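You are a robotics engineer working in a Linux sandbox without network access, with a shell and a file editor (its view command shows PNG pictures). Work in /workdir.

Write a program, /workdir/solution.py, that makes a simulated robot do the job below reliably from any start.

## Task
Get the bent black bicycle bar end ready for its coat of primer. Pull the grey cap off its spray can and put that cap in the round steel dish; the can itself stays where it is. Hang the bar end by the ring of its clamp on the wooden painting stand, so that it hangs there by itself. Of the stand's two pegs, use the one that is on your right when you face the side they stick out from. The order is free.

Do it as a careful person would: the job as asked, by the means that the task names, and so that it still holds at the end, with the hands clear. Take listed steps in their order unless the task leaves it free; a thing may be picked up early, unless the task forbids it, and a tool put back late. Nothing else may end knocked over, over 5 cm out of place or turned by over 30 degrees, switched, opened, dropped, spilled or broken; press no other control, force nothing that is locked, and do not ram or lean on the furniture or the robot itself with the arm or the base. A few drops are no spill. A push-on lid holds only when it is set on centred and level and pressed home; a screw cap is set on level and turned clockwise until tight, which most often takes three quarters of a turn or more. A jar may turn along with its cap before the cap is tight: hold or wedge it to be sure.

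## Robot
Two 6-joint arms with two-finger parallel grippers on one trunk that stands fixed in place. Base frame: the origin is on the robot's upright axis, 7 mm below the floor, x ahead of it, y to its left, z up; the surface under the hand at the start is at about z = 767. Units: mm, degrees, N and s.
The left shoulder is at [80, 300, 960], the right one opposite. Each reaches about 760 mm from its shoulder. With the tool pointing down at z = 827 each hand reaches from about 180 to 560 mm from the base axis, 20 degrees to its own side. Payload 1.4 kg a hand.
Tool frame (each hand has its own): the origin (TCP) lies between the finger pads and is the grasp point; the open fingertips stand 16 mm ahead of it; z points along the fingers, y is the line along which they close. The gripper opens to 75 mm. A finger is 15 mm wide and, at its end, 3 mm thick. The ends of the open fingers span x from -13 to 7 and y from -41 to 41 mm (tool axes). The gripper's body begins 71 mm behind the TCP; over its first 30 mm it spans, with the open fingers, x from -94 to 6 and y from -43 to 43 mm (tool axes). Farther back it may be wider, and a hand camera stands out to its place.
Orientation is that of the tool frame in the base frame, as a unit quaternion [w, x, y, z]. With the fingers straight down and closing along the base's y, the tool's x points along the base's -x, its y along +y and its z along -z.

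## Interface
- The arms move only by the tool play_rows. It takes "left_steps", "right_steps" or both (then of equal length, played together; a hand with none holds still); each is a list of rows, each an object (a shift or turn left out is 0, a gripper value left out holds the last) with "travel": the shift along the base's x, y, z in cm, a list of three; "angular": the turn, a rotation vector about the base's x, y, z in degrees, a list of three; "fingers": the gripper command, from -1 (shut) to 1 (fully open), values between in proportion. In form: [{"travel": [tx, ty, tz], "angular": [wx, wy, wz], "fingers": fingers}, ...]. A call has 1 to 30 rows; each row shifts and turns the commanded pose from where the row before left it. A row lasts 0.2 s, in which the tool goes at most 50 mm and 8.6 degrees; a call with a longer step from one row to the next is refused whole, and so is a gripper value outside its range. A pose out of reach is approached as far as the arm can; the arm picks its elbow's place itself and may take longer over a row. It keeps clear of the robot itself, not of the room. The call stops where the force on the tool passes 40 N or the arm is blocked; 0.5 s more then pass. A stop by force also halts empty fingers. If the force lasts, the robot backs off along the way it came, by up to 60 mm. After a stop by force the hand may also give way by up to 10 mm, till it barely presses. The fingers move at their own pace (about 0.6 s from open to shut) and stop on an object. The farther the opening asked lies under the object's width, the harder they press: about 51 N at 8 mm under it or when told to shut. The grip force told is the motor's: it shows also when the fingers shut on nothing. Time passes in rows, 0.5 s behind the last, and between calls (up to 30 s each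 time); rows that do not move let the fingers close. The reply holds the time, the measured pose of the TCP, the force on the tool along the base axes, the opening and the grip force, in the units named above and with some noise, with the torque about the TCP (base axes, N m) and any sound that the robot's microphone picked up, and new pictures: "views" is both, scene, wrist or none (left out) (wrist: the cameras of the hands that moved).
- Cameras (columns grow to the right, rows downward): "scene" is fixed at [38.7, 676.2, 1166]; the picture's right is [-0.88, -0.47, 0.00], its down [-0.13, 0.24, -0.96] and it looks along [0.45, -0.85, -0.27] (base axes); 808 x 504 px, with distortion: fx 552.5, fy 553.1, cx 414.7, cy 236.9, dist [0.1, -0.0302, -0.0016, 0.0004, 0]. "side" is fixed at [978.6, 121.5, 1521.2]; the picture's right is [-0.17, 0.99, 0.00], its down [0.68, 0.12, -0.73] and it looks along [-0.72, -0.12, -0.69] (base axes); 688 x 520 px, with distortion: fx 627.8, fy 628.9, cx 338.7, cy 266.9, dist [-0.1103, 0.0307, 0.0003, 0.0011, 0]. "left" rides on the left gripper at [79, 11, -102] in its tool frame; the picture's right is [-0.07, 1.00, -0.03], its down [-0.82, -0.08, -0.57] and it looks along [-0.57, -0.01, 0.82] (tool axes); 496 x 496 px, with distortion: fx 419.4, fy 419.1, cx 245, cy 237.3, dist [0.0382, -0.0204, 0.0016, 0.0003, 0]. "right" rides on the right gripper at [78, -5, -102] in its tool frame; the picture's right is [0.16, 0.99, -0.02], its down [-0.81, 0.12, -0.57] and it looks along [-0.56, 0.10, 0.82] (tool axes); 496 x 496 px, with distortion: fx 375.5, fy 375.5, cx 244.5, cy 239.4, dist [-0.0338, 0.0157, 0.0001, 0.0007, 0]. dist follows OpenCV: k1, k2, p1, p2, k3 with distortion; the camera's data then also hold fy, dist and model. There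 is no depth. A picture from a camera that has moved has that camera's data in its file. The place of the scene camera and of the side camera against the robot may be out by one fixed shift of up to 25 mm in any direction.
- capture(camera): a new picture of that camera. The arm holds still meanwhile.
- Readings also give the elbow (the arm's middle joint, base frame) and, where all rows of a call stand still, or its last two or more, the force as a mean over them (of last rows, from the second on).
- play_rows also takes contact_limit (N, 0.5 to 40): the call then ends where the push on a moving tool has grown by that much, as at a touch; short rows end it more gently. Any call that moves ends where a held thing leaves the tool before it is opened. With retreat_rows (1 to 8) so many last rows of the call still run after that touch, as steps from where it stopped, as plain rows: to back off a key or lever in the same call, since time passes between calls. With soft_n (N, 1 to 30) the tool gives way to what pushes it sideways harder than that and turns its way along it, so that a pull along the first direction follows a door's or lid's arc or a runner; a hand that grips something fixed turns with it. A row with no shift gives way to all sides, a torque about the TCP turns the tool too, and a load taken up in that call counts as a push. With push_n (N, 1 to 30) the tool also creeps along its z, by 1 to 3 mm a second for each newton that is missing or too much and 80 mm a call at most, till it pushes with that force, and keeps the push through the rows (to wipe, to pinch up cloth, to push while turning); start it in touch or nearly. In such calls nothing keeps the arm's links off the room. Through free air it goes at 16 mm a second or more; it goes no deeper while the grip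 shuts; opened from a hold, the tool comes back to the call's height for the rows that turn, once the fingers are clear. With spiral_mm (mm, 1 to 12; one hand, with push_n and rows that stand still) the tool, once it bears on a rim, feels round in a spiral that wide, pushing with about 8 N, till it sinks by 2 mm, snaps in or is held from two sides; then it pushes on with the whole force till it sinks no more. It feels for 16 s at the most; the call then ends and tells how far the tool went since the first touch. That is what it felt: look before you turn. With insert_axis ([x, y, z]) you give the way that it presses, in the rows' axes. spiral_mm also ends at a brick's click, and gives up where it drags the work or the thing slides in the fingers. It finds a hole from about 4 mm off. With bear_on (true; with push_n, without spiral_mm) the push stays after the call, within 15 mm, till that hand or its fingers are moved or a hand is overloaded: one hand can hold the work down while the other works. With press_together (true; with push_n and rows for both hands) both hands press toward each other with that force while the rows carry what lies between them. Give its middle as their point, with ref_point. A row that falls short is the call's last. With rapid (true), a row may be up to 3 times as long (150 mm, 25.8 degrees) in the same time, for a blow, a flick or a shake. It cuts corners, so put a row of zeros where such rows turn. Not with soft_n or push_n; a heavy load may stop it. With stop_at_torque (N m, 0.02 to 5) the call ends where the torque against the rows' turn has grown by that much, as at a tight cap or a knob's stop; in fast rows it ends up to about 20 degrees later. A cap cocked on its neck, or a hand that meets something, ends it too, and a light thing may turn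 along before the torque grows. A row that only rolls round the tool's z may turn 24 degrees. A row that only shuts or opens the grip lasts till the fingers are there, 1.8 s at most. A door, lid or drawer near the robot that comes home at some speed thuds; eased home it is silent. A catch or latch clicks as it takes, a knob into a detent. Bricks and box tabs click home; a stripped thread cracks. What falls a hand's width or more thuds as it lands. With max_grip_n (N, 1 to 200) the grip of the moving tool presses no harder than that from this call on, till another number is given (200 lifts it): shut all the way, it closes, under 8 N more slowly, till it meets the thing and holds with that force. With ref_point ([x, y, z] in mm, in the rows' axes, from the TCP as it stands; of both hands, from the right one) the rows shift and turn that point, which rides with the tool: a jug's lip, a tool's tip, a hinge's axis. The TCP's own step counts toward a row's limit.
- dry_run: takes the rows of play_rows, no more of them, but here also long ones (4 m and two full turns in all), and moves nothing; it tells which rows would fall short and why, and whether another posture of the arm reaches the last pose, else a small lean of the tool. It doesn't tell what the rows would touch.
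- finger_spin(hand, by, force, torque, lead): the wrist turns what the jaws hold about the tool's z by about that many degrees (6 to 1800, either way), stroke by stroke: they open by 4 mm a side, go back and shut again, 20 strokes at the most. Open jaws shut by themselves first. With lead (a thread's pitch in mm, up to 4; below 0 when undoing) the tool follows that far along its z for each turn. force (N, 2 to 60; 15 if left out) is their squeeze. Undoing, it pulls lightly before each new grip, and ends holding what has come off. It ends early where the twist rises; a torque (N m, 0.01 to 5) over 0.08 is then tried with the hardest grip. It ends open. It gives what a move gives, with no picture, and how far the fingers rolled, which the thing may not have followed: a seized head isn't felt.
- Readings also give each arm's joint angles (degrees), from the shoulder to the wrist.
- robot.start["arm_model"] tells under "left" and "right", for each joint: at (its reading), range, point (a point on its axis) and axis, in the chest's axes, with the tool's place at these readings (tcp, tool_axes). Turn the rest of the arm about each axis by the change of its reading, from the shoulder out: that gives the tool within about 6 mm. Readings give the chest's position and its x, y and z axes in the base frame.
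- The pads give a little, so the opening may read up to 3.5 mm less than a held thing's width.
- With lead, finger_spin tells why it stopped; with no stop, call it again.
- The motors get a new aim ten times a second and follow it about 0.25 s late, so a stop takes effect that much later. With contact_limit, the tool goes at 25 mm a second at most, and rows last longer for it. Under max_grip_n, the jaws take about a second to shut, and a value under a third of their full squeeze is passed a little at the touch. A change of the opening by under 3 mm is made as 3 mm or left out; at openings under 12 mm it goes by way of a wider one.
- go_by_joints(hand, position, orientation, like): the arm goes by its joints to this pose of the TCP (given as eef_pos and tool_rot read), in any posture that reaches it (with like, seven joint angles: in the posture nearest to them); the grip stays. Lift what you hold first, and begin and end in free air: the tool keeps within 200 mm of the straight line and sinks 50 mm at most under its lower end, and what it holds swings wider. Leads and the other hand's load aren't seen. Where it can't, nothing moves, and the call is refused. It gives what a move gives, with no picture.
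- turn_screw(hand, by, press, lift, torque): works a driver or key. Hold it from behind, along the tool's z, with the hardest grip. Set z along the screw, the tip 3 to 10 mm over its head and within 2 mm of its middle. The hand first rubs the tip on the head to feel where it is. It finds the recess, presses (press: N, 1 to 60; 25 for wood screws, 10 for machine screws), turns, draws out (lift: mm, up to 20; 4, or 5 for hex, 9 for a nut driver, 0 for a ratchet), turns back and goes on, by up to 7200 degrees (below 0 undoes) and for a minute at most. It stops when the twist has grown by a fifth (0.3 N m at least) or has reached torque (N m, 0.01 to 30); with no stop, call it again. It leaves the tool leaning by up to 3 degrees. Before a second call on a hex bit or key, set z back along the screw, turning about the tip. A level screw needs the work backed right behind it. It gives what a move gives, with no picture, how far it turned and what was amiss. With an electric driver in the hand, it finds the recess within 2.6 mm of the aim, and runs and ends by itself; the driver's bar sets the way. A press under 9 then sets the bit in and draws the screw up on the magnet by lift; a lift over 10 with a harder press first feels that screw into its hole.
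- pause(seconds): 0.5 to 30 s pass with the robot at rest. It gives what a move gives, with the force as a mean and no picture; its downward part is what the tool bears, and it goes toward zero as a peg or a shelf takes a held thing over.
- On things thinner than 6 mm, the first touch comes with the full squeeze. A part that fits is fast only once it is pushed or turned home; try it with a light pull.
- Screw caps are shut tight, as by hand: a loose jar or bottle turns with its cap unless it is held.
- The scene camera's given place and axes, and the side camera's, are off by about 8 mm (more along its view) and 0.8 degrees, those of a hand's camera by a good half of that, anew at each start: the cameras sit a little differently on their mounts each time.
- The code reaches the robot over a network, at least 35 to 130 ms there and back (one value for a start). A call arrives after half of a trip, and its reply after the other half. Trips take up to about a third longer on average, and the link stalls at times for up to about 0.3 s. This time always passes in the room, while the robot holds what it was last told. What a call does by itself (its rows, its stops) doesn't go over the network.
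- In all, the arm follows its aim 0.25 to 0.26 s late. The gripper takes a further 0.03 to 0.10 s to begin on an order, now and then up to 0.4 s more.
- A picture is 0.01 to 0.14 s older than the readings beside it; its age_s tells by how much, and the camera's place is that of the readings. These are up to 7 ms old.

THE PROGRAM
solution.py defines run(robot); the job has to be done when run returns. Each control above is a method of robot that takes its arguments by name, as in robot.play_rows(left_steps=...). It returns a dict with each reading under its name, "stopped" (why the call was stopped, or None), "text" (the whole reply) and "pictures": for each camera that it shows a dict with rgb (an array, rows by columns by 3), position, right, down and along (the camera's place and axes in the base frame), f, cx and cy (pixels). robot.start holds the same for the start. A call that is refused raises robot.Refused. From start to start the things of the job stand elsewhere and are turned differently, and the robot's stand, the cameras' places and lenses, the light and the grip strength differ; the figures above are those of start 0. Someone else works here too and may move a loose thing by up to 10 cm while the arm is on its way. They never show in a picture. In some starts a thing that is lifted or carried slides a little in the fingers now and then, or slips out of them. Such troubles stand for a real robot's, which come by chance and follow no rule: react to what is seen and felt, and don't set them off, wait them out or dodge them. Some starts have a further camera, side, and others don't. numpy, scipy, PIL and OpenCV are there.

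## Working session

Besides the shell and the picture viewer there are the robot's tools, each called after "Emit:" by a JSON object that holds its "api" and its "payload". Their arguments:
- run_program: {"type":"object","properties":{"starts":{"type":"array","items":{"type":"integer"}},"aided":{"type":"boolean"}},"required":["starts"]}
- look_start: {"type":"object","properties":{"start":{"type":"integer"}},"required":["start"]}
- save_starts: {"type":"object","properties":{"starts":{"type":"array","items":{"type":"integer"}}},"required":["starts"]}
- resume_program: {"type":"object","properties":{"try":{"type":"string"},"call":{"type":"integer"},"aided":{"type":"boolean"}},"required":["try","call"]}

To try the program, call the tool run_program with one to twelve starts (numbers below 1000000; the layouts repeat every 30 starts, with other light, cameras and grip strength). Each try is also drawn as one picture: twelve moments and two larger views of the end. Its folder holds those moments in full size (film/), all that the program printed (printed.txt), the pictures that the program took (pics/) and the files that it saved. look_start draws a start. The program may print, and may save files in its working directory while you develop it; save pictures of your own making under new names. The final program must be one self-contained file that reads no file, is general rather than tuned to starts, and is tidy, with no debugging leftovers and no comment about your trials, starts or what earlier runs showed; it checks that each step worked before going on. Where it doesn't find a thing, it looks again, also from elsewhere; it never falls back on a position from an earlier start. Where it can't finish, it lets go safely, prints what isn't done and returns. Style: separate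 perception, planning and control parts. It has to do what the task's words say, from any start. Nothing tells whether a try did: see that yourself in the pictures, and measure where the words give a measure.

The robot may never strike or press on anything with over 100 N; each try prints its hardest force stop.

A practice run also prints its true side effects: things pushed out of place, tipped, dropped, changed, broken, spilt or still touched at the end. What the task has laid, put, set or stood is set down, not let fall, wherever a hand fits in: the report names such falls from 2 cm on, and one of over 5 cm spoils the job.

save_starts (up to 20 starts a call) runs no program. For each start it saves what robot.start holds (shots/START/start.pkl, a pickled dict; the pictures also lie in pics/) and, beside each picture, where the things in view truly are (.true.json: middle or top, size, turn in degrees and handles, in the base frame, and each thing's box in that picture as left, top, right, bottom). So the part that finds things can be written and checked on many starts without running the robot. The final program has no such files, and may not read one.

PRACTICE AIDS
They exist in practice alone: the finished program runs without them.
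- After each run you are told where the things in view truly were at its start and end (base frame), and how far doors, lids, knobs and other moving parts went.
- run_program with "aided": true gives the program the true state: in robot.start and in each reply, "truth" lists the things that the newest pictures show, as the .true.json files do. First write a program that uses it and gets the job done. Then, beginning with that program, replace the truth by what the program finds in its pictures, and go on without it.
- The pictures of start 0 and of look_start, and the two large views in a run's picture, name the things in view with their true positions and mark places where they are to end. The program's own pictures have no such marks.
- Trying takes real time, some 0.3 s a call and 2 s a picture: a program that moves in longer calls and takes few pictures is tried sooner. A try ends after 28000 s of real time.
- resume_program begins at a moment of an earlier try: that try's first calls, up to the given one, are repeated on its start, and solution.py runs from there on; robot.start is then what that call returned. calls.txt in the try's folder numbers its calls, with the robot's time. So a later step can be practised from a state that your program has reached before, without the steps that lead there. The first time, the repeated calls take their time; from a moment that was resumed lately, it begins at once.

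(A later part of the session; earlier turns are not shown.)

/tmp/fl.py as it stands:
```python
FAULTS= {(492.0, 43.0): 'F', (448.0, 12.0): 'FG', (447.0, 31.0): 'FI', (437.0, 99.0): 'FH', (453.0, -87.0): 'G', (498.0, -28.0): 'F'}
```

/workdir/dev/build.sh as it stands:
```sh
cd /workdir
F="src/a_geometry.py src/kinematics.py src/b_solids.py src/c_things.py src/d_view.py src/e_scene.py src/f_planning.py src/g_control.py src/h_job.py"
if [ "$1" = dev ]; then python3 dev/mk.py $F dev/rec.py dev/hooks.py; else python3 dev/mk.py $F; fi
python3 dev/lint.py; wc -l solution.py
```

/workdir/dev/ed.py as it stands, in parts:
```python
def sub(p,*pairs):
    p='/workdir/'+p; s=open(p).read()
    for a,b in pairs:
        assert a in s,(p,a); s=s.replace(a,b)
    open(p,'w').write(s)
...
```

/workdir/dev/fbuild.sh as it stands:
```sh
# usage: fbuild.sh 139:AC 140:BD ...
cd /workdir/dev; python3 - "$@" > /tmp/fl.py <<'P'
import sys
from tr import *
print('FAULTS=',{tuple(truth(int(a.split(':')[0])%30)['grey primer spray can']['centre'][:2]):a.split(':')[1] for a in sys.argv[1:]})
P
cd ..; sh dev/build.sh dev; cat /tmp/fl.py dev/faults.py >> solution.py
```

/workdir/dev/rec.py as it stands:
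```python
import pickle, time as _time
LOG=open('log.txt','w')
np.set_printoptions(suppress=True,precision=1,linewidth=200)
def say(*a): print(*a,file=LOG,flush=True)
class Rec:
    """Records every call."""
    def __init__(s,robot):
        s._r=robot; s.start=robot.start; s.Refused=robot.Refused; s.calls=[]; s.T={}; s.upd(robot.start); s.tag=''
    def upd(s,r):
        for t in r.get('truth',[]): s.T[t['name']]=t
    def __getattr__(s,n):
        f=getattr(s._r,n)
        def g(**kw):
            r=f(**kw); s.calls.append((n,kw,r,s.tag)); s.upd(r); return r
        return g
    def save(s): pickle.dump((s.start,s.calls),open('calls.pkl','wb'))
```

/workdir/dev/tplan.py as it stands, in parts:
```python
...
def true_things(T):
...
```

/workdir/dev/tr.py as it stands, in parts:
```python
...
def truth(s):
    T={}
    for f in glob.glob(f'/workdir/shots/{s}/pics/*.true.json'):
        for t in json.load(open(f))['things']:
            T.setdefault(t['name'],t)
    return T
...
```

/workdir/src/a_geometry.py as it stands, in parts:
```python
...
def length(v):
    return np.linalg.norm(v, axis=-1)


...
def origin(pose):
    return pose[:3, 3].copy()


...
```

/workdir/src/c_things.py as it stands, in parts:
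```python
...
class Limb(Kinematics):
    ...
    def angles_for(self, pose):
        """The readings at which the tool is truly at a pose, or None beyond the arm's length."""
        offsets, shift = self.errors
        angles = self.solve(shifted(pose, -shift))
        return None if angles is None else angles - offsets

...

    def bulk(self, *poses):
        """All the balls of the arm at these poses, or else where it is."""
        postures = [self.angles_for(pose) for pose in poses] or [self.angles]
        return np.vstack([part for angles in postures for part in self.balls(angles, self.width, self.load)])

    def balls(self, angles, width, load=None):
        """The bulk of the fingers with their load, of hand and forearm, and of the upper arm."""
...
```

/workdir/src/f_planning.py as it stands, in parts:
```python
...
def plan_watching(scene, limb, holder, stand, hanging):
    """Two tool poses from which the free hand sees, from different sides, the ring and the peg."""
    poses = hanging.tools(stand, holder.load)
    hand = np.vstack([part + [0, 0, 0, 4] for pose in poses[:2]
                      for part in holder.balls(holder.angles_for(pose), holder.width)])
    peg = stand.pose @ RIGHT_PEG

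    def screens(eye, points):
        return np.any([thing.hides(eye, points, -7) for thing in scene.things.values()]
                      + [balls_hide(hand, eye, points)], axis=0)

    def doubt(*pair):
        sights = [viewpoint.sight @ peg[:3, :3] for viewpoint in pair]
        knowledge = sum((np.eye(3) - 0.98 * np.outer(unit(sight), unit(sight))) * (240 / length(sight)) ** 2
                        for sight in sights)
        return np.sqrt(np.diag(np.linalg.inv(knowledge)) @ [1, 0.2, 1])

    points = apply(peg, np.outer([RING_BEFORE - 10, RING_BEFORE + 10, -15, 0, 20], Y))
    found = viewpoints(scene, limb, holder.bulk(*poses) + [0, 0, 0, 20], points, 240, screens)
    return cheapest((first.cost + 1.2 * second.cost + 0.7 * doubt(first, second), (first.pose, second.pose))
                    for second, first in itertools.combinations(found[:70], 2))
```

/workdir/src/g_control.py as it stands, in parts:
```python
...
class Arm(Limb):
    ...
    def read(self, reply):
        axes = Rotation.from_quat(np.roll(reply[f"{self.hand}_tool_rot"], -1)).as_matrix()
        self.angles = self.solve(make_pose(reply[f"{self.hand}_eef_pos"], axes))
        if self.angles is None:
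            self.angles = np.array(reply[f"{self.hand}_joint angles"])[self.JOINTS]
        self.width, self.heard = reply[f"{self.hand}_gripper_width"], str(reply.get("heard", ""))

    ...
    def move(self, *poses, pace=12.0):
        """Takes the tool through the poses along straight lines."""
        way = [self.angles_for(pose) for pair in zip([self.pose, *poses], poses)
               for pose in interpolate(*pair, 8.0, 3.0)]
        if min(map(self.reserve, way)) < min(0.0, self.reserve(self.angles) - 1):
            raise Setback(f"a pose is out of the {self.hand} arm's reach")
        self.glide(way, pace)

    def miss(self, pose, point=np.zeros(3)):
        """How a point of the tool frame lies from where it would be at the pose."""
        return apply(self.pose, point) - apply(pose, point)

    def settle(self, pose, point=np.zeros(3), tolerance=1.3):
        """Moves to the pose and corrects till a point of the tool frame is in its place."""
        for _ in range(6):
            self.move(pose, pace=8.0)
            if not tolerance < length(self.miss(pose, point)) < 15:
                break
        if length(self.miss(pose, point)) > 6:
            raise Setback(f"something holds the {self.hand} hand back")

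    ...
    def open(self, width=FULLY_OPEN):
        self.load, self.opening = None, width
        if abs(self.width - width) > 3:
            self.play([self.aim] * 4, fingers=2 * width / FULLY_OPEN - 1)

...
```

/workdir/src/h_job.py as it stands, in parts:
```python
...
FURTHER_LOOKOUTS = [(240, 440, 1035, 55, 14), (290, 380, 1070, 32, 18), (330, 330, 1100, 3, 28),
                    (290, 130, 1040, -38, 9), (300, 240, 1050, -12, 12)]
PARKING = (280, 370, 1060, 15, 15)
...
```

```bash
cd /workdir/dev; python3 sm.py 025 | cut -c1-230; grep -h "CLOSE" -A12 ../runs/025_start191/log.txt | grep "see\|load\|PLAN" | cut -c1-120; grep -c . ../runs/025_start191/log.txt;  grep "see\|PLAN\|CAL" ../runs/025_start191/log.txt | cut -c1-110
```

```text
180 | hold r | #59 pop@14.0 | bar l x74 [-16  13] | H 30 10 0 45 | R2[0 -41   1] | R2[-1 -20  -1] | R2[4 -1  1] | R2[-1 47 -2] | END #153 77
182 | hold l | #56 pop@12.5 | bar l x140 [0 14] via [455  75] | bar r x141 [16 13] | H 80 30 0 54 | R2[-4 -40  -3] | R2[3 -18  -1] | R2[0 -20   0] | R2[0  0 -2] | R2[0 52  0] | END #188 93
183 | hold l | #62 pop@17.0 
   #69 load 0.83/0.61 [-0.2 0.1 -2.8] [-0.2 5.6 0.2] z4.4 v16 | move r [4.5 3. 13.2] | bar l x138 [-16  13] | H 20 10 0 45 | R2[-7 -39  -2] | R2[0 -20   0] | R2[0 -2 -1] | R2[1 44  0] | END #148 77
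185 | hold r | #59 pop@11.0 | bar l x140 [0 28] | H 60 30 0 54 | R2[-1 -39   0] | R2[-2 -21  -1] | R2[0 -1  0] | R2[0 54 -1] 
   #157 see r bar end True 0.81/0.97 [629.9 -27. 1000. ] d [11.8 -15.3 -8.5] tilt 89.9 v47 | END #160 79
186 | hold l | #62 pop@14.0 | bar l x140 [0 14] via [455  75] | bar r x74 [0 28] | H 60 20 0 45 | R2[-4 -44  -4] | R2[-1 -22   0] | R2[-1 -3  3] | R2[1 47  0] | END #182 97
189 | hold r | #58 pop@6.5 
   #67 see l dish False 0.00/0.00 [419.6 -204.5 760.3] d [0. 0. 0.] tilt 0.0 v18 
   #72 see l dish False 0.13/0.21 [421.3 -201.3 758.9] d [0. 0. 0.] tilt 0.6 v21 | move l [3.3 -5.5 12.7] | bar l x48 [-16  13] | H 10 10 0 34 | R2[-5 -44   3] | R2[0 -20   0] | R2[-1 -2  1] | R2[0 34  0] | END #155 74
190 | hold l | #53 pop@8.0 | bar l x140 [0 14] via [425  75] | bar r x74 [0 28] | H 60 20 0 45 | R2[-4 -42  -4] | R2[2 -20   0] | R2[-3 -1  2] | R2[0 46  1] | END #168 103
191 | hold l | #81 pop@14.0 
   #92 see r dish False 0.42/0.47 [386.3 -203.4 762.3] d [0. 0. 0.] tilt 0.2 v30 | bar l x48 [-16  13] | H 10 10 0 45 | R2[-3 -40   2] | R2[0 -19  -3] | R2[0 -20  -1] | R2[-2 -3  2] | R2[-1 46  0] | END #184 183
192 | hold l | #64 pop@12.5 | bar l x138 [-16  27] | H 10 10 8 45 | R2[-3 -42   0] | settle l 6 [-1.1 -0.1 4.9] | R2[1 -19   1] | R2[0 -4  1] | R2[0 45 -1] | END #157 69
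218 | hold r | #59 pop@14.0 | bar l x74 [-16  13] | H 10 10 0 45 | R2[-6 -43   1] | R2[-1 -20   0] | R2[1 -1 -2] | R1[1 44  0] | END #153 78
#63 see r grey can True 0.77/0.52 [389.1 -38.3 764. ] d [0.1 0.1 1.4] tilt 0.5 v24 
#65 see r grey can True 0.74/0.62 [390.5 -37.1 764. ] d [ 1.4 -0.3 -0.1] tilt 1.1 v25 
#88 load 0.72/0.66 [-1.6  0.4  1.8] [-0.   0.1  0. ] z7.0 v26
#90 load 0.71/0.64 [-0.3 -0.  -1.7] [ 0.6  2.  -0.3] z6.7 v27
#128 load 0.71/0.36 [ 0. -0.  0.] [0. 0. 0.] z5.3 v39
#134 load 0.70/0.36 [ 0.  0. -0.] [-0. -0.  0.] z5.3 v40
PLAN 10 10 0 45 [array([197.7, 264.8, -57.2]), array([308.8, 232.3,  97.7])]
#140 load 0.68/0.36 [ 0.  0. -0.] [-0.  0. -0.] z5.3 v41
#140 REL 2 ring [ -3.4 -39.6   2.4] dload [-2.   0.6  0.8] [-1.2 -1.3 -0.3] dpeg [-3.6  1.3  0.6] v42 0.60/0.39 0.80/0.2
#152 load 0.75/0.38 [ 0.7 -0.7 -0.1] [-1.1  0.8  0.7] z6.1 v45
#152 REL 2 ring [  0.4 -18.6  -3. ] dload [-1.7 -0.3  1.2] [ 1.1 -0.8 -0. ] dpeg [ 1.5 -0.3  1.8] v46 0.62/0.40 0.72/0.1
#158 load 0.72/0.39 [ 1.6  0.3 -1.2] [-1.   0.9 -0. ] z6.2 v49
94
CAL table 761.6 [ 0.1 -0.2  0.   1.8  0.3 -4.1  7.4 -3.2 -2.6] [ 0.3 -0.1 -0.   2.1  1.8  0.1  8.1  3.2 -2.4] 
CAL table 761.8 [ 0.1 -0.1 -0.   1.7  0.2 -4.2  7.  -2.8 -2.1] [ 0.3 -0.2 -0.1  2.3  1.8  0.3  8.4  2.7 -3.2] 
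#50 see l grey can True 0.83/1.00 [390.7 -42.8 764.3] d [-0.1 -0.5  2.5] tilt 0.6 v21 
PLAN cap holder left [(-91, 84.0), (84, 25.5)]
#54 see l grey can True 0.86/0.76 [390.3 -39.4 762.9] d [-0.8  2.5 -1.5] tilt 0.4 v22 
#56 see l grey can True 0.83/0.76 [390.  -39.5 762.7] d [-0.  -0.2 -0.2] tilt 0.3 v23 
#63 see r grey can True 0.77/0.52 [389.1 -38.3 764. ] d [0.1 0.1 1.4] tilt 0.5 v24 
#65 see r grey can True 0.74/0.62 [390.5 -37.1 764. ] d [ 1.4 -0.3 -0.1] tilt 1.1 v25 
#90 see r dish True 0.66/0.37 [ 386.3 -203.4  762.3] d [4.  1.2 0.5] tilt 0.2 v28 
#92 see r dish False 0.42/0.47 [ 386.3 -203.4  762.3] d [0. 0. 0.] tilt 0.2 v30 
#94 see l dish True 0.71/0.82 [ 384.4 -204.6  762.9] d [-1.5 -0.7  0.6] tilt 0.5 v31 
#105 see r cap True 0.80/0.55 [ 388.9 -206.   790.9] d [ 3.  -2.6 -5.6] tilt 1.1 v33 
#107 see r dish True 0.69/1.00 [ 381.7 -205.7  765.7] d [-3.7 -1.6  2.8] tilt 1.0 v34 
#109 see r stand True 0.63/0.76 [697.1  52.  762.4] d [ 2.6 -0.4  0.5] tilt 0.4 v35 
#112 see l bar end True 0.75/1.00 [526.2 294.4 777.6] d [ 0.6 -0.7 -1.2] tilt 2.4 v36 
PLAN bar left [48.  -1.3  4.5] lean,tilt [-16.   13.4] via None
#115 see l bar end True 0.76/0.64 [522.7 297.8 782.7] d [-3.5  3.6  5.8] tilt 1.8 v37 
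#118 see l bar end True 0.76/0.71 [522.1 297.7 781.9] d [-0.6  0.1 -0.5] tilt 1.5 v38 
PLAN 10 10 0 45 [array([197.7, 264.8, -57.2]), array([308.8, 232.3,  97.7])]
#181 see r stand True 0.69/0.71 [696.7  59.5 763.1] d [ 3.2  5.3 -0.5] tilt 0.6 v61 
#183 see r bar end True 0.78/0.97 [ 637.4   17.4 1010.7] d [ 8.2 -4.  -6.5] tilt 89.8 v62 
```

```bash
cd /workdir/dev && cat > /tmp/t5.py <<'EOF'
import sys,glob,re; sys.path.insert(0,'/workdir/dev')
from tplan import *
E=[];miss={}
for d in sorted(glob.glob('/workdir/runs/01[78]*')+glob.glob('/workdir/runs/02[2-9]*')):
    s=int(d.split('start')[-1]); T=true_things(truth(s%30)).things; L=open(d+'/log.txt').read().split('\n')
    idx=[i for i,l in enumerate(L) if l.startswith('CAL')]
    for i in idx:
        f={n:np.array([float(a),float(b)]) for n,a,b in re.findall(r'(\w+) +(-?\d+),(-?\d+)',L[i+1])}
        m={'grey','blue','red','bar','stan','dish'}-set(f)
        if m: print(d[14:],'missing',m,'final' if i==idx[-1] else '')
    for n,k in (('grey','can'),('blue','blue'),('red','red'),('bar','bar'),('stan','stand'),('dish','dish')):
        if n in f and k in T:
            e=length(f[n]-origin(T[k].pose)[:2]); E.append(e)
            if e>8: print(d[14:],n,round(e))
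print(len(E),np.percentile(E,[50,90,99]))
EOF
python3 /tmp/t5.py; cat faults.py 2>/dev/null || cat fbuild.sh
```

```text
017_start121 missing {'red'} 
017_start121 missing {'red'} final
022_start169 missing {'red', 'blue'} 
022_start169 missing {'red'} final
024_start181 missing {'red'} 
024_start181 missing {'red'} final
024_start200 missing {'red'} 
024_start200 missing {'red'} final
025_start191 missing {'dish'} 
296 [2. 3. 4.]
def _drop(a):
    say(nc(),'WARN FAULT drop',origin(a.pose)); a.play([a.aim]*4,fingers=1 if a.load.shape is CAP else -.1); a.play([a.aim]*7,fingers=-1)
def _mode(): return FAULTS[min(FAULTS,key=lambda k:length(G['can0']-k))]
def _once(k):
    if k in _mode() and not G.get(k): G[k]=1; return True
wrapm(Scene,'survey',lambda r,b,s,v:G.update(can0=origin(s.things['grey can'].pose)[:2]))
_unc=CapStep.uncap
def _uncap(s):
    a=_unc(s)
    if _once('A'):
        s.worker.park(a.partner); d=unit((s.things['dish'].middle-origin(a.pose))*[1,1,0]); a.move(shifted(a.pose,d*75-Z*20)); _drop(a)
    return a
CapStep.uncap=_uncap
_dp=CapStep.dish_pose
CapStep.dish_pose=lambda s,a:None if _once('B') else _dp(s,a)
wrapm(BarStep,'line_up',None,lambda s,a,*x:_once('C') and _drop(a))
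wrapm(BarStep,'let_go',None,lambda s,a,*x:_once('D') and _drop(a))
def _mid(s,a):
    if _once('E'):
        h=s.plan(a); w=s.worker.space(a).route(h.tool(s.things['stand'],a.load,RING_BEFORE)); n=np.vstack([steps_between(*p,2) for p in zip([a.angles,*w],w)]); a.glide(list(n[:len(n)//2]),25); _drop(a)
wrapm(BarStep,'hang',None,_mid)

_pull=CapStep.pull
def _pullF(s,h,t):
    r=_pull(s,h,t)
    if r and _once('F'): say(nc(),'WARN FAULT F',origin(t.pose)); t.play([t.aim]*4,fingers=1); t.width=0
    return r
CapStep.pull=_pullF
def _shift(k,name):
    if _once(k):
        t=G['w'].things[name]; a=np.random.default_rng(int(G['can0'][0])+ord(k)).uniform(100,260); t.pose=nudged(t.pose,t.shape.middle,np.r_[85*bearing(a),0,0,25*(name=='bar end')]); say('WARN FAULT shift',name,round(a))
wrapm(CapStep,'put_in_dish',None,lambda *a:_shift('G','dish'))
wrapm(BarStep,'pick_up',None,lambda *a:_shift('H','bar end'))
def _flip(s,a):
    global bar_grips
    if _once('I'):
        o=bar_grips; bar_grips=lambda b,l,t:o(Thing(BAR,make_pose(axes=rotation(X*180))),l,t)
        try: s.turn_over(a)
        finally: bar_grips=o
        raise LoadAmiss('FAULT flipped')
wrapm(BarStep,'hang',None,_flip)
```

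```bash
cd /workdir/dev && python3 - <<'EOF'
import glob,re,numpy as np
for pat in ('018','022','023','024','025'):
    S=[];M=[]
    for f in glob.glob('../runs/%s*/log.txt'%pat):
        th=False
        for l in open(f):
            if re.match(r'PLAN \d',l): th=True
            if l.startswith(('   settle','   move')):
                v=np.linalg.norm(np.array(re.findall(r'-?\d+\.\d*',l),float))
                if 'settle' in l: S.append((int(l.split()[2]),v))
                elif th: M.append(v)
    S=np.array(S); print(pat,len(S),'calls %.2f'%S[:,0].mean(),'six %.2f'%(S[:,0]>=6).mean(),'miss',np.percentile(S[:,1],[50,90,100]).round(1),'thread moves',np.percentile(M,[50,80,95,100]).round(1))
EOF
N=$(grep -n "settle l 6" ../runs/025_start192/log.txt | tail -1 | cut -d: -f1); sed -n "$((N-4)),$((N+12))p" ../runs/025_start192/log.txt | cut -c1-80
```

```text
018 160 calls 1.98 six 0.07 miss [1.1 1.9 3.3] thread moves [1.7 2.7 6.7 7.9]
022 159 calls 1.92 six 0.07 miss [1.  2.  5.9] thread moves [ 6.3  7.8  8.8 13.5]
023 86 calls 1.59 six 0.02 miss [1.  1.7 2.4] thread moves [1.  2.4 3.6 4. ]
024 130 calls 1.66 six 0.05 miss [0.9 1.8 3.4] thread moves [1.2 1.8 3.  8. ]
025 146 calls 1.81 six 0.04 miss [1. 2. 5.] thread moves [1.4 2.1 2.8 3.8]
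PLAN 10 10 8 45 [array([340.7,  -0.6,  69.4]), array([234.7, 142.7, -52.5])]
   settle l 1 [-0.  -0.2  0.7]
#119 load 0.77/0.41 [0.1 1.  0.6] [-0.1 -0.1 -0.5] z10.6 v30
#119 REL 2 ring [ -2.7 -42.5   0.2] dload [-1.3  0.4  1.1] [-0.3 -0.2 -0.1] dpeg
   settle l 6 [-1.1 -0.1  4.9]
   settle l 3 [-0.8 -0.2  0.5]
#132 load 0.72/0.42 [ 0. -0. -0.] [-0.  0. -0.] z11.5 v34
#132 REL 2 ring [  0.9 -19.3   0.6] dload [-0.9  0.8  0.8] [-0.6  0.  -0.3] dpeg
   move l [ 0.1 -0.4 -2. ]
   move l [0.4 0.4 0.3]
   move l [-0.2  1.1  0.9]
#139 load 0.79/0.41 [ 2.5 -1.2 -2.1] [ 1.7 -0.3  0. ] z10.2 v38
#139 REL 2 ring [-0.4 -3.7  0.8] dload [-2.8  1.4  2.3] [-0.5 -0.2 -0.4] dpeg [ 
   move l [ 0.6 -0.4  0.6]
   move l [ 0.2  0.3 -0.6]
#145 load 0.73/0.42 [ 2.6 -0.8 -1.8] [-0.8  0.9  0.6] z11.0 v42
#145 REL 2 ring [-0.5 45.2 -1. ] dload [-2.1  0.5  1.3] [ 0.5 -1.3 -0.3] dpeg [-
```

```bash
cd /workdir/dev && python3 - <<'EOF'
from ed import *
sub('src/g_control.py',('''        for _ in range(6):
            self.move(pose, pace=8.0)
            if not tolerance < length(self.miss(pose, point)) < 15:
''','''        for allowed in np.linspace(tolerance, tolerance + 1.2, 6):
            self.move(pose, pace=8.0)
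            if not allowed < length(self.miss(pose, point)) < 15:
'''))
sub('src/h_job.py',('''(290, 130, 1040, -38, 9), (300, 240, 1050, -12, 12)]''','''(290, 130, 1040, -38, 9), (235, 110, 1060, -78, 26), (300, 240, 1050, -12, 12)]'''))
sub('src/c_things.py',('''    def bulk(self, *poses):
        """All the balls of the arm at these poses, or else where it is."""
        postures = [self.angles_for(pose) for pose in poses] or [self.angles]
        return np.vstack([part for angles in postures for part in self.balls(angles, self.width, self.load)])
''','''    def bulk(self, *poses, with_load=True):
        """All the balls of the arm at those of the poses that it reaches, or else where it is."""
        postures = [angles for angles in map(self.angles_for, poses) if angles is not None] or [self.angles]
        load = self.load if with_load else None
        return np.vstack([part for angles in postures for part in self.balls(angles, self.width, load)])
'''))
sub('src/f_planning.py',('''    hand = np.vstack([part + [0, 0, 0, 4] for pose in poses[:2]
                      for part in holder.balls(holder.angles_for(pose), holder.width)])
''','''    hand = holder.bulk(*poses[:2], with_load=False) + [0, 0, 0, 4]
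'''))
EOF
cd ..; cat dev/mk.py dev/lint.py; sed -n 30,200p src/a_geometry.py; cat src/b_solids.py; awk 'length>118{print FILENAME":"FNR": "length}' src/*.py
```

```text
import sys,re
out=''
for f in sys.argv[1:]:
    out+=re.sub(r'^from (\w+) import \*\n','',open(f).read(),flags=re.M)+'\n'
open('/workdir/solution.py','w').write(out)
import ast,builtins,re,sys,dis,types
src=open('/workdir/solution.py').read(); code=compile(src,'s','exec'); tree=ast.parse(src)
stored=set(); loads=set()
def walk(c):
    for i in dis.get_instructions(c):
        if i.opname in('STORE_NAME','STORE_GLOBAL'): stored.add(i.argval)
        if i.opname in('LOAD_GLOBAL','LOAD_NAME'): loads.add(i.argval)
    for k in c.co_consts:
        if isinstance(k,types.CodeType): walk(k)
walk(code)
bad=loads-stored-set(dir(builtins))-{'__annotations__'}
if bad: print('UNDEFINED',bad)
attrs={n.attr for n in ast.walk(tree) if isinstance(n,ast.Attribute) and isinstance(n.ctx,ast.Load)}
sets={n.attr for n in ast.walk(tree) if isinstance(n,ast.Attribute) and isinstance(n.ctx,ast.Store)}|{n.target.id for n in ast.walk(tree) if isinstance(n,ast.AnnAssign)}
un={n for n in (stored|sets)-loads-attrs if not n.startswith('__')}-{'run'}
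if un: print('unused',un)
import numpy,cv2,itertools
from scipy.spatial.transform import Rotation
known=set().union(*map(dir,(numpy,numpy.ndarray,numpy.linalg,numpy.random,cv2,itertools,Rotation,dict,list,str,set)))
odd=attrs-stored-sets-known-{'play_rows','capture','pause','start','Refused','process_time','format_exc','dump'}
if odd: print('ODD ATTRS',odd)


def bearing(angle):
    return np.array([np.cos(np.radians(angle)), np.sin(np.radians(angle)), 0.0])


def wrap(angle):
    return (angle + 180.0) % 360.0 - 180.0


def rotation(vector):
    return cv2.Rodrigues(np.radians(np.asarray(vector, float)))[0]


def rotation_vector(matrix):
    return Rotation.from_matrix(matrix[:3, :3]).as_rotvec(degrees=True)


def square_axes(*columns):
    """The rotation that is nearest to three rounded axes."""
    return Rotation.from_matrix(np.column_stack(columns)).as_matrix()


def make_pose(position=(0, 0, 0), axes=np.eye(3)):
    pose = np.eye(4)
    pose[:3, :3], pose[:3, 3] = axes, position
    return pose


def upright(position, yaw=0.0):
    return make_pose(position, rotation(Z * yaw))


def inverse(pose):
    return make_pose(-pose[:3, :3].T @ pose[:3, 3], pose[:3, :3].T)


def apply(pose, points):
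    return np.asarray(points, float) @ pose[:3, :3].T + pose[:3, 3]


def origin(pose):
    return pose[:3, 3].copy()


def shifted(pose, shift):
    return make_pose(pose[:3, 3] + shift, pose[:3, :3])


def turn_about(point, vector):
    """The motion that turns everything about a point by a rotation vector."""
    axes = rotation(vector)
    return make_pose(point - axes @ point, axes)


def nudged(pose, pivot, values):
    """The pose turned about a point of its own frame by values[3:] and shifted by values[:3]."""
    return shifted(turn_about(apply(pose, pivot), values[3:]) @ pose, values[:3])


def difference(start, end):
    """The shift and the rotation vector that lead from one pose to another."""
    return end[:3, 3] - start[:3, 3], rotation_vector(end[:3, :3] @ start[:3, :3].T)


def interpolate(start, end, step, turn_step):
    """Evenly spaced poses after start, up to and including end."""
    shift, turn = difference(start, end)
    count = max(1, int(np.ceil(max(length(shift) / step, length(turn) / turn_step))))
    return [make_pose(start[:3, 3] + shift * k, rotation(turn * k) @ start[:3, :3])
            for k in np.arange(1, count + 1) / count]


def tool_axes(azimuth, tilt, roll=0.0):
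    """Tool axes with the fingers tilted from straight down towards an azimuth."""
    return rotation(Z * azimuth) @ rotation(Y * (180.0 - tilt)) @ rotation(Z * roll)
from a_geometry import *


def slab_span(start, ray, half):
    """The stretch of the rays start + t * ray over which a coordinate stays within +-half."""
    ray = np.where(np.abs(ray) < 1e-9, 1e-9, ray)
    first, second = (-half - start) / ray, (half - start) / ray
    return np.minimum(first, second), np.maximum(first, second)


def spaced(extent, spacing):
    """Evenly spaced stations on a stretch that is centred on zero."""
    count = max(1, int(round(extent / spacing)))
    return ((np.arange(count) + 0.5) / count - 0.5) * extent


def moved_balls(pose, balls):
    return np.column_stack([apply(pose, balls[:, :3]), balls[:, 3]])


def gap_between(balls, others):
    return (cdist(balls[:, :3], others[:, :3]) - balls[:, 3:] - others[:, 3]).min()


def balls_hide(balls, eye, points):
    """Which of the points lie behind one of the balls, seen from the eye."""
    along = unit(points - eye) @ (balls[:, :3] - eye).T
    pierced = length(balls[:, :3] - eye) ** 2 - along ** 2 < balls[:, 3] ** 2
    return (pierced & (along > 0) & (along < length(points - eye)[:, None])).any(axis=1)


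class Box:
    """A box between two corners. Its methods work in its own frame, which is at pose."""

    def __init__(self, low, high):
        self.pose = make_pose(np.add(low, high) / 2)
        self.half = np.subtract(high, low) / 2

    def distance(self, points):
        beyond = np.abs(points) - self.half
        return length(np.maximum(beyond, 0)) + np.minimum(beyond.max(axis=-1), 0)

    def hides(self, eye, points, grow):
        enter, leave = slab_span(eye, points - eye, self.half + grow)
        return np.maximum(enter.max(axis=1), 0) < np.minimum(leave.min(axis=1), 1)

    def edges(self, eye, spacing):
        points, tangents = [np.empty((0, 3))], [np.empty((0, 3))]
        for axis, signs in itertools.product(range(3), itertools.product((-1, 1), repeat=2)):
            corner = np.insert(np.array(signs, float), axis, 0.0)
            if (eye * corner > self.half).any():
                direction = np.eye(3)[axis]
                stations = spaced(2 * self.half[axis], spacing)
                points.append(corner * self.half + np.outer(stations, direction))
                tangents.append(np.tile(direction, (len(stations), 1)))
        return np.vstack(points), np.vstack(tangents)


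class Rod:
    """A cylinder between two points; rims tells where along it (0 to 1) a circle shows."""

    def __init__(self, start, end, radius, rims=(0, 1)):
        axis = unit(np.subtract(end, start))
        across = unit(np.cross(axis, Y if abs(axis[1]) < 0.9 else X))
        axes = np.column_stack([across, np.cross(axis, across), axis])
        self.pose = make_pose(np.add(start, end) / 2, axes)
        self.half, self.radius, self.rims = length(np.subtract(end, start)) / 2, radius, rims

    def distance(self, points):
        radial, axial = length(points[..., :2]) - self.radius, np.abs(points[..., 2]) - self.half
        return (np.hypot(np.maximum(radial, 0), np.maximum(axial, 0))
                + np.minimum(np.maximum(radial, axial), 0))

    def hides(self, eye, points, grow):
        rays = points - eye
        enter, leave = slab_span(eye[2], rays[:, 2], self.half + grow)
        square = np.maximum((rays[:, :2] ** 2).sum(axis=1), 1e-9)
        nearest = -(rays[:, :2] @ eye[:2]) / square
        chord = np.sqrt(np.maximum(
            nearest ** 2 - (eye[:2] @ eye[:2] - (self.radius + grow) ** 2) / square, 0))
        return (np.maximum(np.maximum(enter, nearest - chord), 0)
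                < np.minimum(np.minimum(leave, nearest + chord), 1))

    def edges(self, eye, spacing):
        towards = unit(eye * [1, 1, 0])
        ratio = min(self.radius / max(length(eye[:2]), 1e-6), 1.0)
        stations = np.outer(spaced(2 * self.half, spacing), Z)
        aside = np.array([-towards[1], towards[0], 0]) * np.sqrt(1 - ratio ** 2)
        points = [self.radius * (towards * ratio + side * aside) + stations for side in (-1, 1)]
        tangents = [np.tile(Z, (2 * len(stations), 1))]
        angles = spaced(2 * np.pi, min(spacing / self.radius, 0.5))
        circle = np.column_stack([np.cos(angles), np.sin(angles), 0 * angles])
        for rim in self.rims:
            points.append(circle * self.radius + Z * (2 * rim - 1) * self.half)
            tangents.append(circle[:, [1, 0, 2]] * [-1, 1, 0])
        return np.vstack(points), np.vstack(tangents)


class Shape:
    """A rigid thing made of solids, in its own frame; its edges are sampled at a spacing."""

    def __init__(self, *solids, spacing=4.0):
        self.solids, self.spacing = solids, spacing
        self.middle = np.mean([origin(solid.pose) for solid in solids], axis=0)
        self.inverses = [inverse(solid.pose) for solid in solids]

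    @cached_property
    def balls(self):
        """Balls (x, y, z, radius) that roughly fill a shape made of rods."""
        return np.array([[*apply(rod.pose, Z * station), rod.radius * 1.15]
                         for rod in self.solids for station in spaced(2 * rod.half, 1.5 * rod.radius)])

    def distance(self, points):
        return np.min([solid.distance(apply(back, points))
                       for solid, back in zip(self.solids, self.inverses)], axis=0)

    def hides(self, eye, points, grow=-0.3):
        """Which of the points the shape, grown by so much, hides from the eye."""
        return np.any([solid.hides(apply(back, eye), apply(back, points), grow)
                       for solid, back in zip(self.solids, self.inverses)], axis=0)

    def edges(self, eye, spacing):
        """Points on the edges and outlines that show from the eye, with their tangents."""
        points, tangents = [], []
        for solid, back in zip(self.solids, self.inverses):
            own_points, own_tangents = solid.edges(apply(back, eye), spacing)
            points.append(apply(solid.pose, own_points))
            tangents.append(own_tangents @ solid.pose[:3, :3].T)
        points, tangents = np.vstack(points), np.vstack(tangents)
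        showing = ~self.hides(eye, points)
        return points[showing], tangents[showing]
src/e_scene.py:163: 119
src/e_scene.py:223: 122
src/e_scene.py:245: 124
src/e_scene.py:259: 120
src/e_scene.py:271: 120
src/e_scene.py:291: 119
src/f_planning.py:172: 120
src/f_planning.py:173: 122
src/f_planning.py:389: 119
```

```bash
cd /workdir && cat src/d_view.py
```

```text
from c_things import *

# ======================================================================================
# Perception: pictures, and the fitting of shapes to the edges in them.
# ======================================================================================


def sample(image, pixels):
    """The image's values at fractional pixels."""
    flat = np.asarray(pixels, np.float32).reshape(-1, pixels.shape[-2], 2)
    values = cv2.remap(image, flat, None, cv2.INTER_LINEAR, borderMode=cv2.BORDER_REPLICATE)
    return values.reshape(pixels.shape[:-1] + image.shape[2:])


class View:
    """A picture freed of distortion, with its camera's pose and its edges."""

    DIRECTIONS = 12
    HALF_EDGE = 0.015  # the relative change per pixel that counts as half an edge
    TONES = np.float32([[0.33, 0.34, 0.33], [0.7, 0.0, -0.7], [-0.4, 0.8, -0.4]])

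    def __init__(self, picture, pose):
        self.pose, self.eye = pose, origin(pose)
        self.focal = np.array([picture["f"], picture.get("fy", picture["f"])], float)
        self.centre = np.array([picture["cx"], picture["cy"]], float)
        lens = np.array([[self.focal[0], 0, self.centre[0]], [0, self.focal[1], self.centre[1]], Z])
        rgb = np.float32(picture["rgb"])
        self.size = np.array(rgb.shape[1::-1])
        source = cv2.initUndistortRectifyMap(lens, np.array(picture.get("dist", [0.0] * 5), float),
                                             None, lens, tuple(self.size), cv2.CV_32FC2)[0]
        self.rgb = cv2.remap(rgb, source, None, cv2.INTER_CUBIC, borderMode=cv2.BORDER_REPLICATE)
        self.clear = ((source > 2) & (source < self.size - 3)).all(axis=2)
        self.clear[[0, -1]] = self.clear[:, [0, -1]] = False
        smooth = cv2.GaussianBlur(self.rgb, None, 0.9)
        level = cv2.GaussianBlur(self.rgb, None, 5.0) + 12.0
        self.slopes = [(cv2.Scharr(smooth, cv2.CV_32F, *order) / 32 / level) @ self.TONES.T
                       for order in ((1, 0), (0, 1))]
        self.maps = {}
        self.screens, self.balls = [], np.empty((0, 4))  # what may stand in the way

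    def pixels(self, local):
        """Where points that are given in the camera's frame show."""
        return local[..., :2] / np.maximum(local[..., 2:], 1e-3) * self.focal + self.centre

    def project(self, points):
        return self.pixels(apply(inverse(self.pose), points))

    def slack(self, point):
        """The pixels by which a roughly placed outline near this point may miss its edges."""
        return int(np.clip(2.0 * self.focal[0] / length(point - self.eye), 3, 7))

    def cells(self, pixels):
        """The rows and the columns of the nearest pixels."""
        column, row = np.moveaxis(np.clip(pixels + 0.5, 0, self.size - 1).astype(int), -1, 0)
        return row, column

    def shows(self, pixels):
        return self.clear[self.cells(pixels)]

    def cover(self, corners, margin):
        """Marks what the convex body with these corners hides as not to be seen."""
        hull = cv2.convexHull(np.clip(self.project(corners), -1e4, 1e4).astype(np.int32))
        mask = cv2.fillConvexPoly(np.zeros(self.clear.shape, np.uint8), hull, 1)
        self.clear &= cv2.polylines(mask, [hull], True, 1, 2 * margin + 1) == 0
        self.maps = {}

    def outline(self, shape, pose, coarseness=1):
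        """The shape's edge points in its own frame, their pixels and their normals in the picture."""
        points, tangents = shape.edges(apply(inverse(pose), self.eye), shape.spacing * coarseness)
        pixels = self.project(apply(pose, points))
        along = unit(self.project(apply(pose, points + tangents * 0.1)) - pixels)
        return points, pixels, along[:, ::-1] * [-1, 1]

    def sees(self, shape, points):
        """Which points of a shape, given in the base frame, are in the picture and not screened."""
        hidden = [screen.hides(self.eye, points, 1.5) for screen in self.screens if screen.shape is not shape]
        return self.shows(self.project(points)) & ~np.any(hidden + [balls_hide(self.balls, self.eye, points)], axis=0)

    def direction_bins(self, normals):
        angles = np.arctan2(normals[:, 1], normals[:, 0])
        return np.rint(angles / np.pi * self.DIRECTIONS).astype(int) % self.DIRECTIONS

    def edge_map(self, slack):
        """For each direction and pixel: how surely (0 to 1) such an edge is within slack pixels."""
        if slack not in self.maps:
            across, down = self.slopes
            xx, xy, yy = (cv2.GaussianBlur((a * b).sum(axis=2), None, 1.2)
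                          for a, b in ((across, across), (across, down), (down, down)))
            disc = cv2.getStructuringElement(cv2.MORPH_ELLIPSE, (2 * slack + 1,) * 2)
            layers = []
            for angle in np.arange(self.DIRECTIONS) * 180.0 / self.DIRECTIONS:
                cos, sin = np.float32(bearing(angle)[:2])
                square = cos * cos * xx + 2 * cos * sin * xy + sin * sin * yy
                strength = np.sqrt(np.maximum(square - 4 * (xx + yy - square), 0)) * self.clear
                layer = cv2.dilate(strength / (strength + self.HALF_EDGE), disc)
                layers.append(cv2.GaussianBlur(layer, None, 0.3 + slack / 2))
            self.maps[slack] = np.array(layers)
        return self.maps[slack]

    def nearest_edges(self, pixels, normals, reach):
        """The offset along each normal to the likeliest edge, and that edge's sureness."""
        steps = np.arange(-2 * reach - 1, 2 * reach + 2) / 2
        lines = pixels[:, None] + steps[:, None] * normals[:, None]
        beside = (normals[:, ::-1] * [-1, 1])[:, None]
        across, down = (np.mean([sample(slope, lines + k * beside) for k in (-2, 0, 2)], axis=0)
                        for slope in self.slopes)
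        cos, sin = normals[:, 0, None, None], normals[:, 1, None, None]
        strength = length(across * cos + down * sin)
        aligned = np.maximum(strength - 1.5 * length(down * cos - across * sin), 0)[:, 1:-1]
        before, here, after = strength[:, :-2], strength[:, 1:-1], strength[:, 2:]
        peaks = aligned * ((here >= before) & (here > after) & self.shows(lines[:, 1:-1]))
        best = np.argmax(np.sqrt(peaks) * np.exp(-(steps[1:-1] / reach) ** 2), axis=1)
        before, here, after, peak = (a[np.arange(len(best)), best] for a in (before, here, after, peaks))
        fraction = np.clip((after - before) / np.maximum(2 * here - before - after, 1e-9), -1, 1)
        return steps[1:-1][best] + fraction / 4, peak / (peak + self.HALF_EDGE)


@dataclass(eq=False)
class Match:
    """A shape at a pose, and how well its edges agree with a picture."""
    view: View
    shape: Shape
    pose: np.ndarray
    support: float = 0.0  # 0 to 1: how surely its edges in view are met by edges in the picture
    seen: float = 0.0     # the share of its edges that is in view

    def __post_init__(self):
        points, pixels, normals = self.view.outline(self.shape, self.pose)
        seen = self.view.sees(self.shape, apply(self.pose, points))
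        if seen.sum() >= 12:
            offsets, sureness = self.view.nearest_edges(pixels[seen], normals[seen], 3)
            self.support, self.seen = np.mean(sureness * np.exp(-(offsets / 2.5) ** 2)), seen.mean()

    @property
    def merit(self):
        return (self.support - 0.25) * np.sqrt(self.seen)

    @property
    def middle(self):
        return apply(self.pose, self.shape.middle)


def fit_edges(sightings, count, reaches, first_poses):
    """Finds the unknowns, each of unit spread about zero, that lay shapes onto pictures' edges.

    sightings(unknowns) lists (view, shape, matrix from the shape's frame to the base frame).
    The edges are sought within the reaches (pixels) in turn, at first around first_poses.
    """
    unknowns, poses = np.zeros(count), first_poses
    for reach in reaches:
        targets, found = [], []
        for (view, shape, _), pose in zip(sightings(unknowns), poses):
            points, pixels, normals = view.outline(shape, pose)
            offsets, sureness = view.nearest_edges(pixels, normals, reach)
            keep = (sureness > 0.1) & view.sees(shape, apply(pose, points))
            targets.append((points[keep], normals[keep], ((pixels * normals).sum(axis=1) + offsets)[keep]))
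            found.append([offsets[keep], sureness[keep]])
        gaps, sureness = np.hstack(found)

        def misfits(values):
            return np.concatenate([(view.project(apply(pose, points)) * normals).sum(axis=1) - levels
                                   for (view, _, pose), (points, normals, levels)
                                   in zip(sightings(values), targets)] + [values])

        current = misfits(unknowns)
        slopes = np.array([misfits(unknowns + nudge) - current for nudge in np.eye(count) * 1e-3]).T / 1e-3
        step, weights = np.zeros(count), np.ones(len(current))
        for width in np.array([1.0, 1.0, 0.6, 0.4, 0.3, 0.3]) * reach:
            weights[:len(gaps)] = 0.4 * sureness / (1 + (gaps / width) ** 2) ** 2
            weighted = slopes.T * weights
            step = -np.linalg.solve(weighted @ slopes, weighted @ current)
            gaps = (current + slopes @ step)[:len(gaps)]
        unknowns = unknowns + step
        poses = [pose for _, _, pose in sightings(unknowns)]
    return unknowns


def edge_scores(view, shape, pose, shifts, slack):
    """How well the shape's outline meets the picture's edges after each of the shifts."""
    points, _, normals = view.outline(shape, pose, 2)
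    cells = view.cells(view.project(apply(pose, points) + shifts[:, None]))
    sureness = view.edge_map(slack)[(view.direction_bins(normals), *cells)]
    return ((sureness - 0.35) * view.clear[cells]).mean(axis=1)


def grid(half, step, dimensions=2):
    """Shifts that fill a level square, or a cube."""
    stations = spaced(2 * half, step)
    return np.array(list(itertools.product(stations, stations, stations if dimensions == 3 else [0.0])))


def refine(view, thing, spread, first_pose, frame=np.eye(4)):
    """Fits a thing whose pose within a frame is known to a spread (three shifts, three turns)."""
    def sightings(unknowns):
        return [(view, thing.shape, frame @ nudged(thing.pose, thing.shape.middle, unknowns * spread))]

    slack = view.slack(apply(frame, thing.middle))
    return Match(*sightings(fit_edges(sightings, 6, (3 * slack, 2 * slack, slack + 1, 3), [first_pose]))[0])


def track(view, thing, spread, frame=np.eye(4)):
    """As refine, but first slides the outline over the picture to where it lies best."""
    pose, middle = frame @ thing.pose, apply(frame, thing.middle)
    steps = frame[:3, :3] * spread[:3]
    telling = np.linalg.svd((view.project(middle + steps.T) - view.project(middle)).T)[2]
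    offsets = grid(2.5, 0.15)
    shifts = offsets @ telling @ steps.T
    scores = edge_scores(view, thing.shape, pose, shifts, view.slack(middle)) - 0.003 * length(offsets) ** 2
    return refine(view, thing, spread, shifted(pose, shifts[scores.argmax()]), frame)
```

```bash
cd /workdir && wc -l src/*.py && cat dev/build.sh dev/mk.py
```

```text
   105 src/a_geometry.py
   131 src/b_solids.py
   151 src/c_things.py
   209 src/d_view.py
   422 src/e_scene.py
   411 src/f_planning.py
   186 src/g_control.py
   551 src/h_job.py
    72 src/kinematics.py
  2238 total
cd /workdir
F="src/a_geometry.py src/kinematics.py src/b_solids.py src/c_things.py src/d_view.py src/e_scene.py src/f_planning.py src/g_control.py src/h_job.py"
if [ "$1" = dev ]; then python3 dev/mk.py $F dev/rec.py dev/hooks.py; else python3 dev/mk.py $F; fi
python3 dev/lint.py; wc -l solution.py
import sys,re
out=''
for f in sys.argv[1:]:
    out+=re.sub(r'^from (\w+) import \*\n','',open(f).read(),flags=re.M)+'\n'
open('/workdir/solution.py','w').write(out)
```

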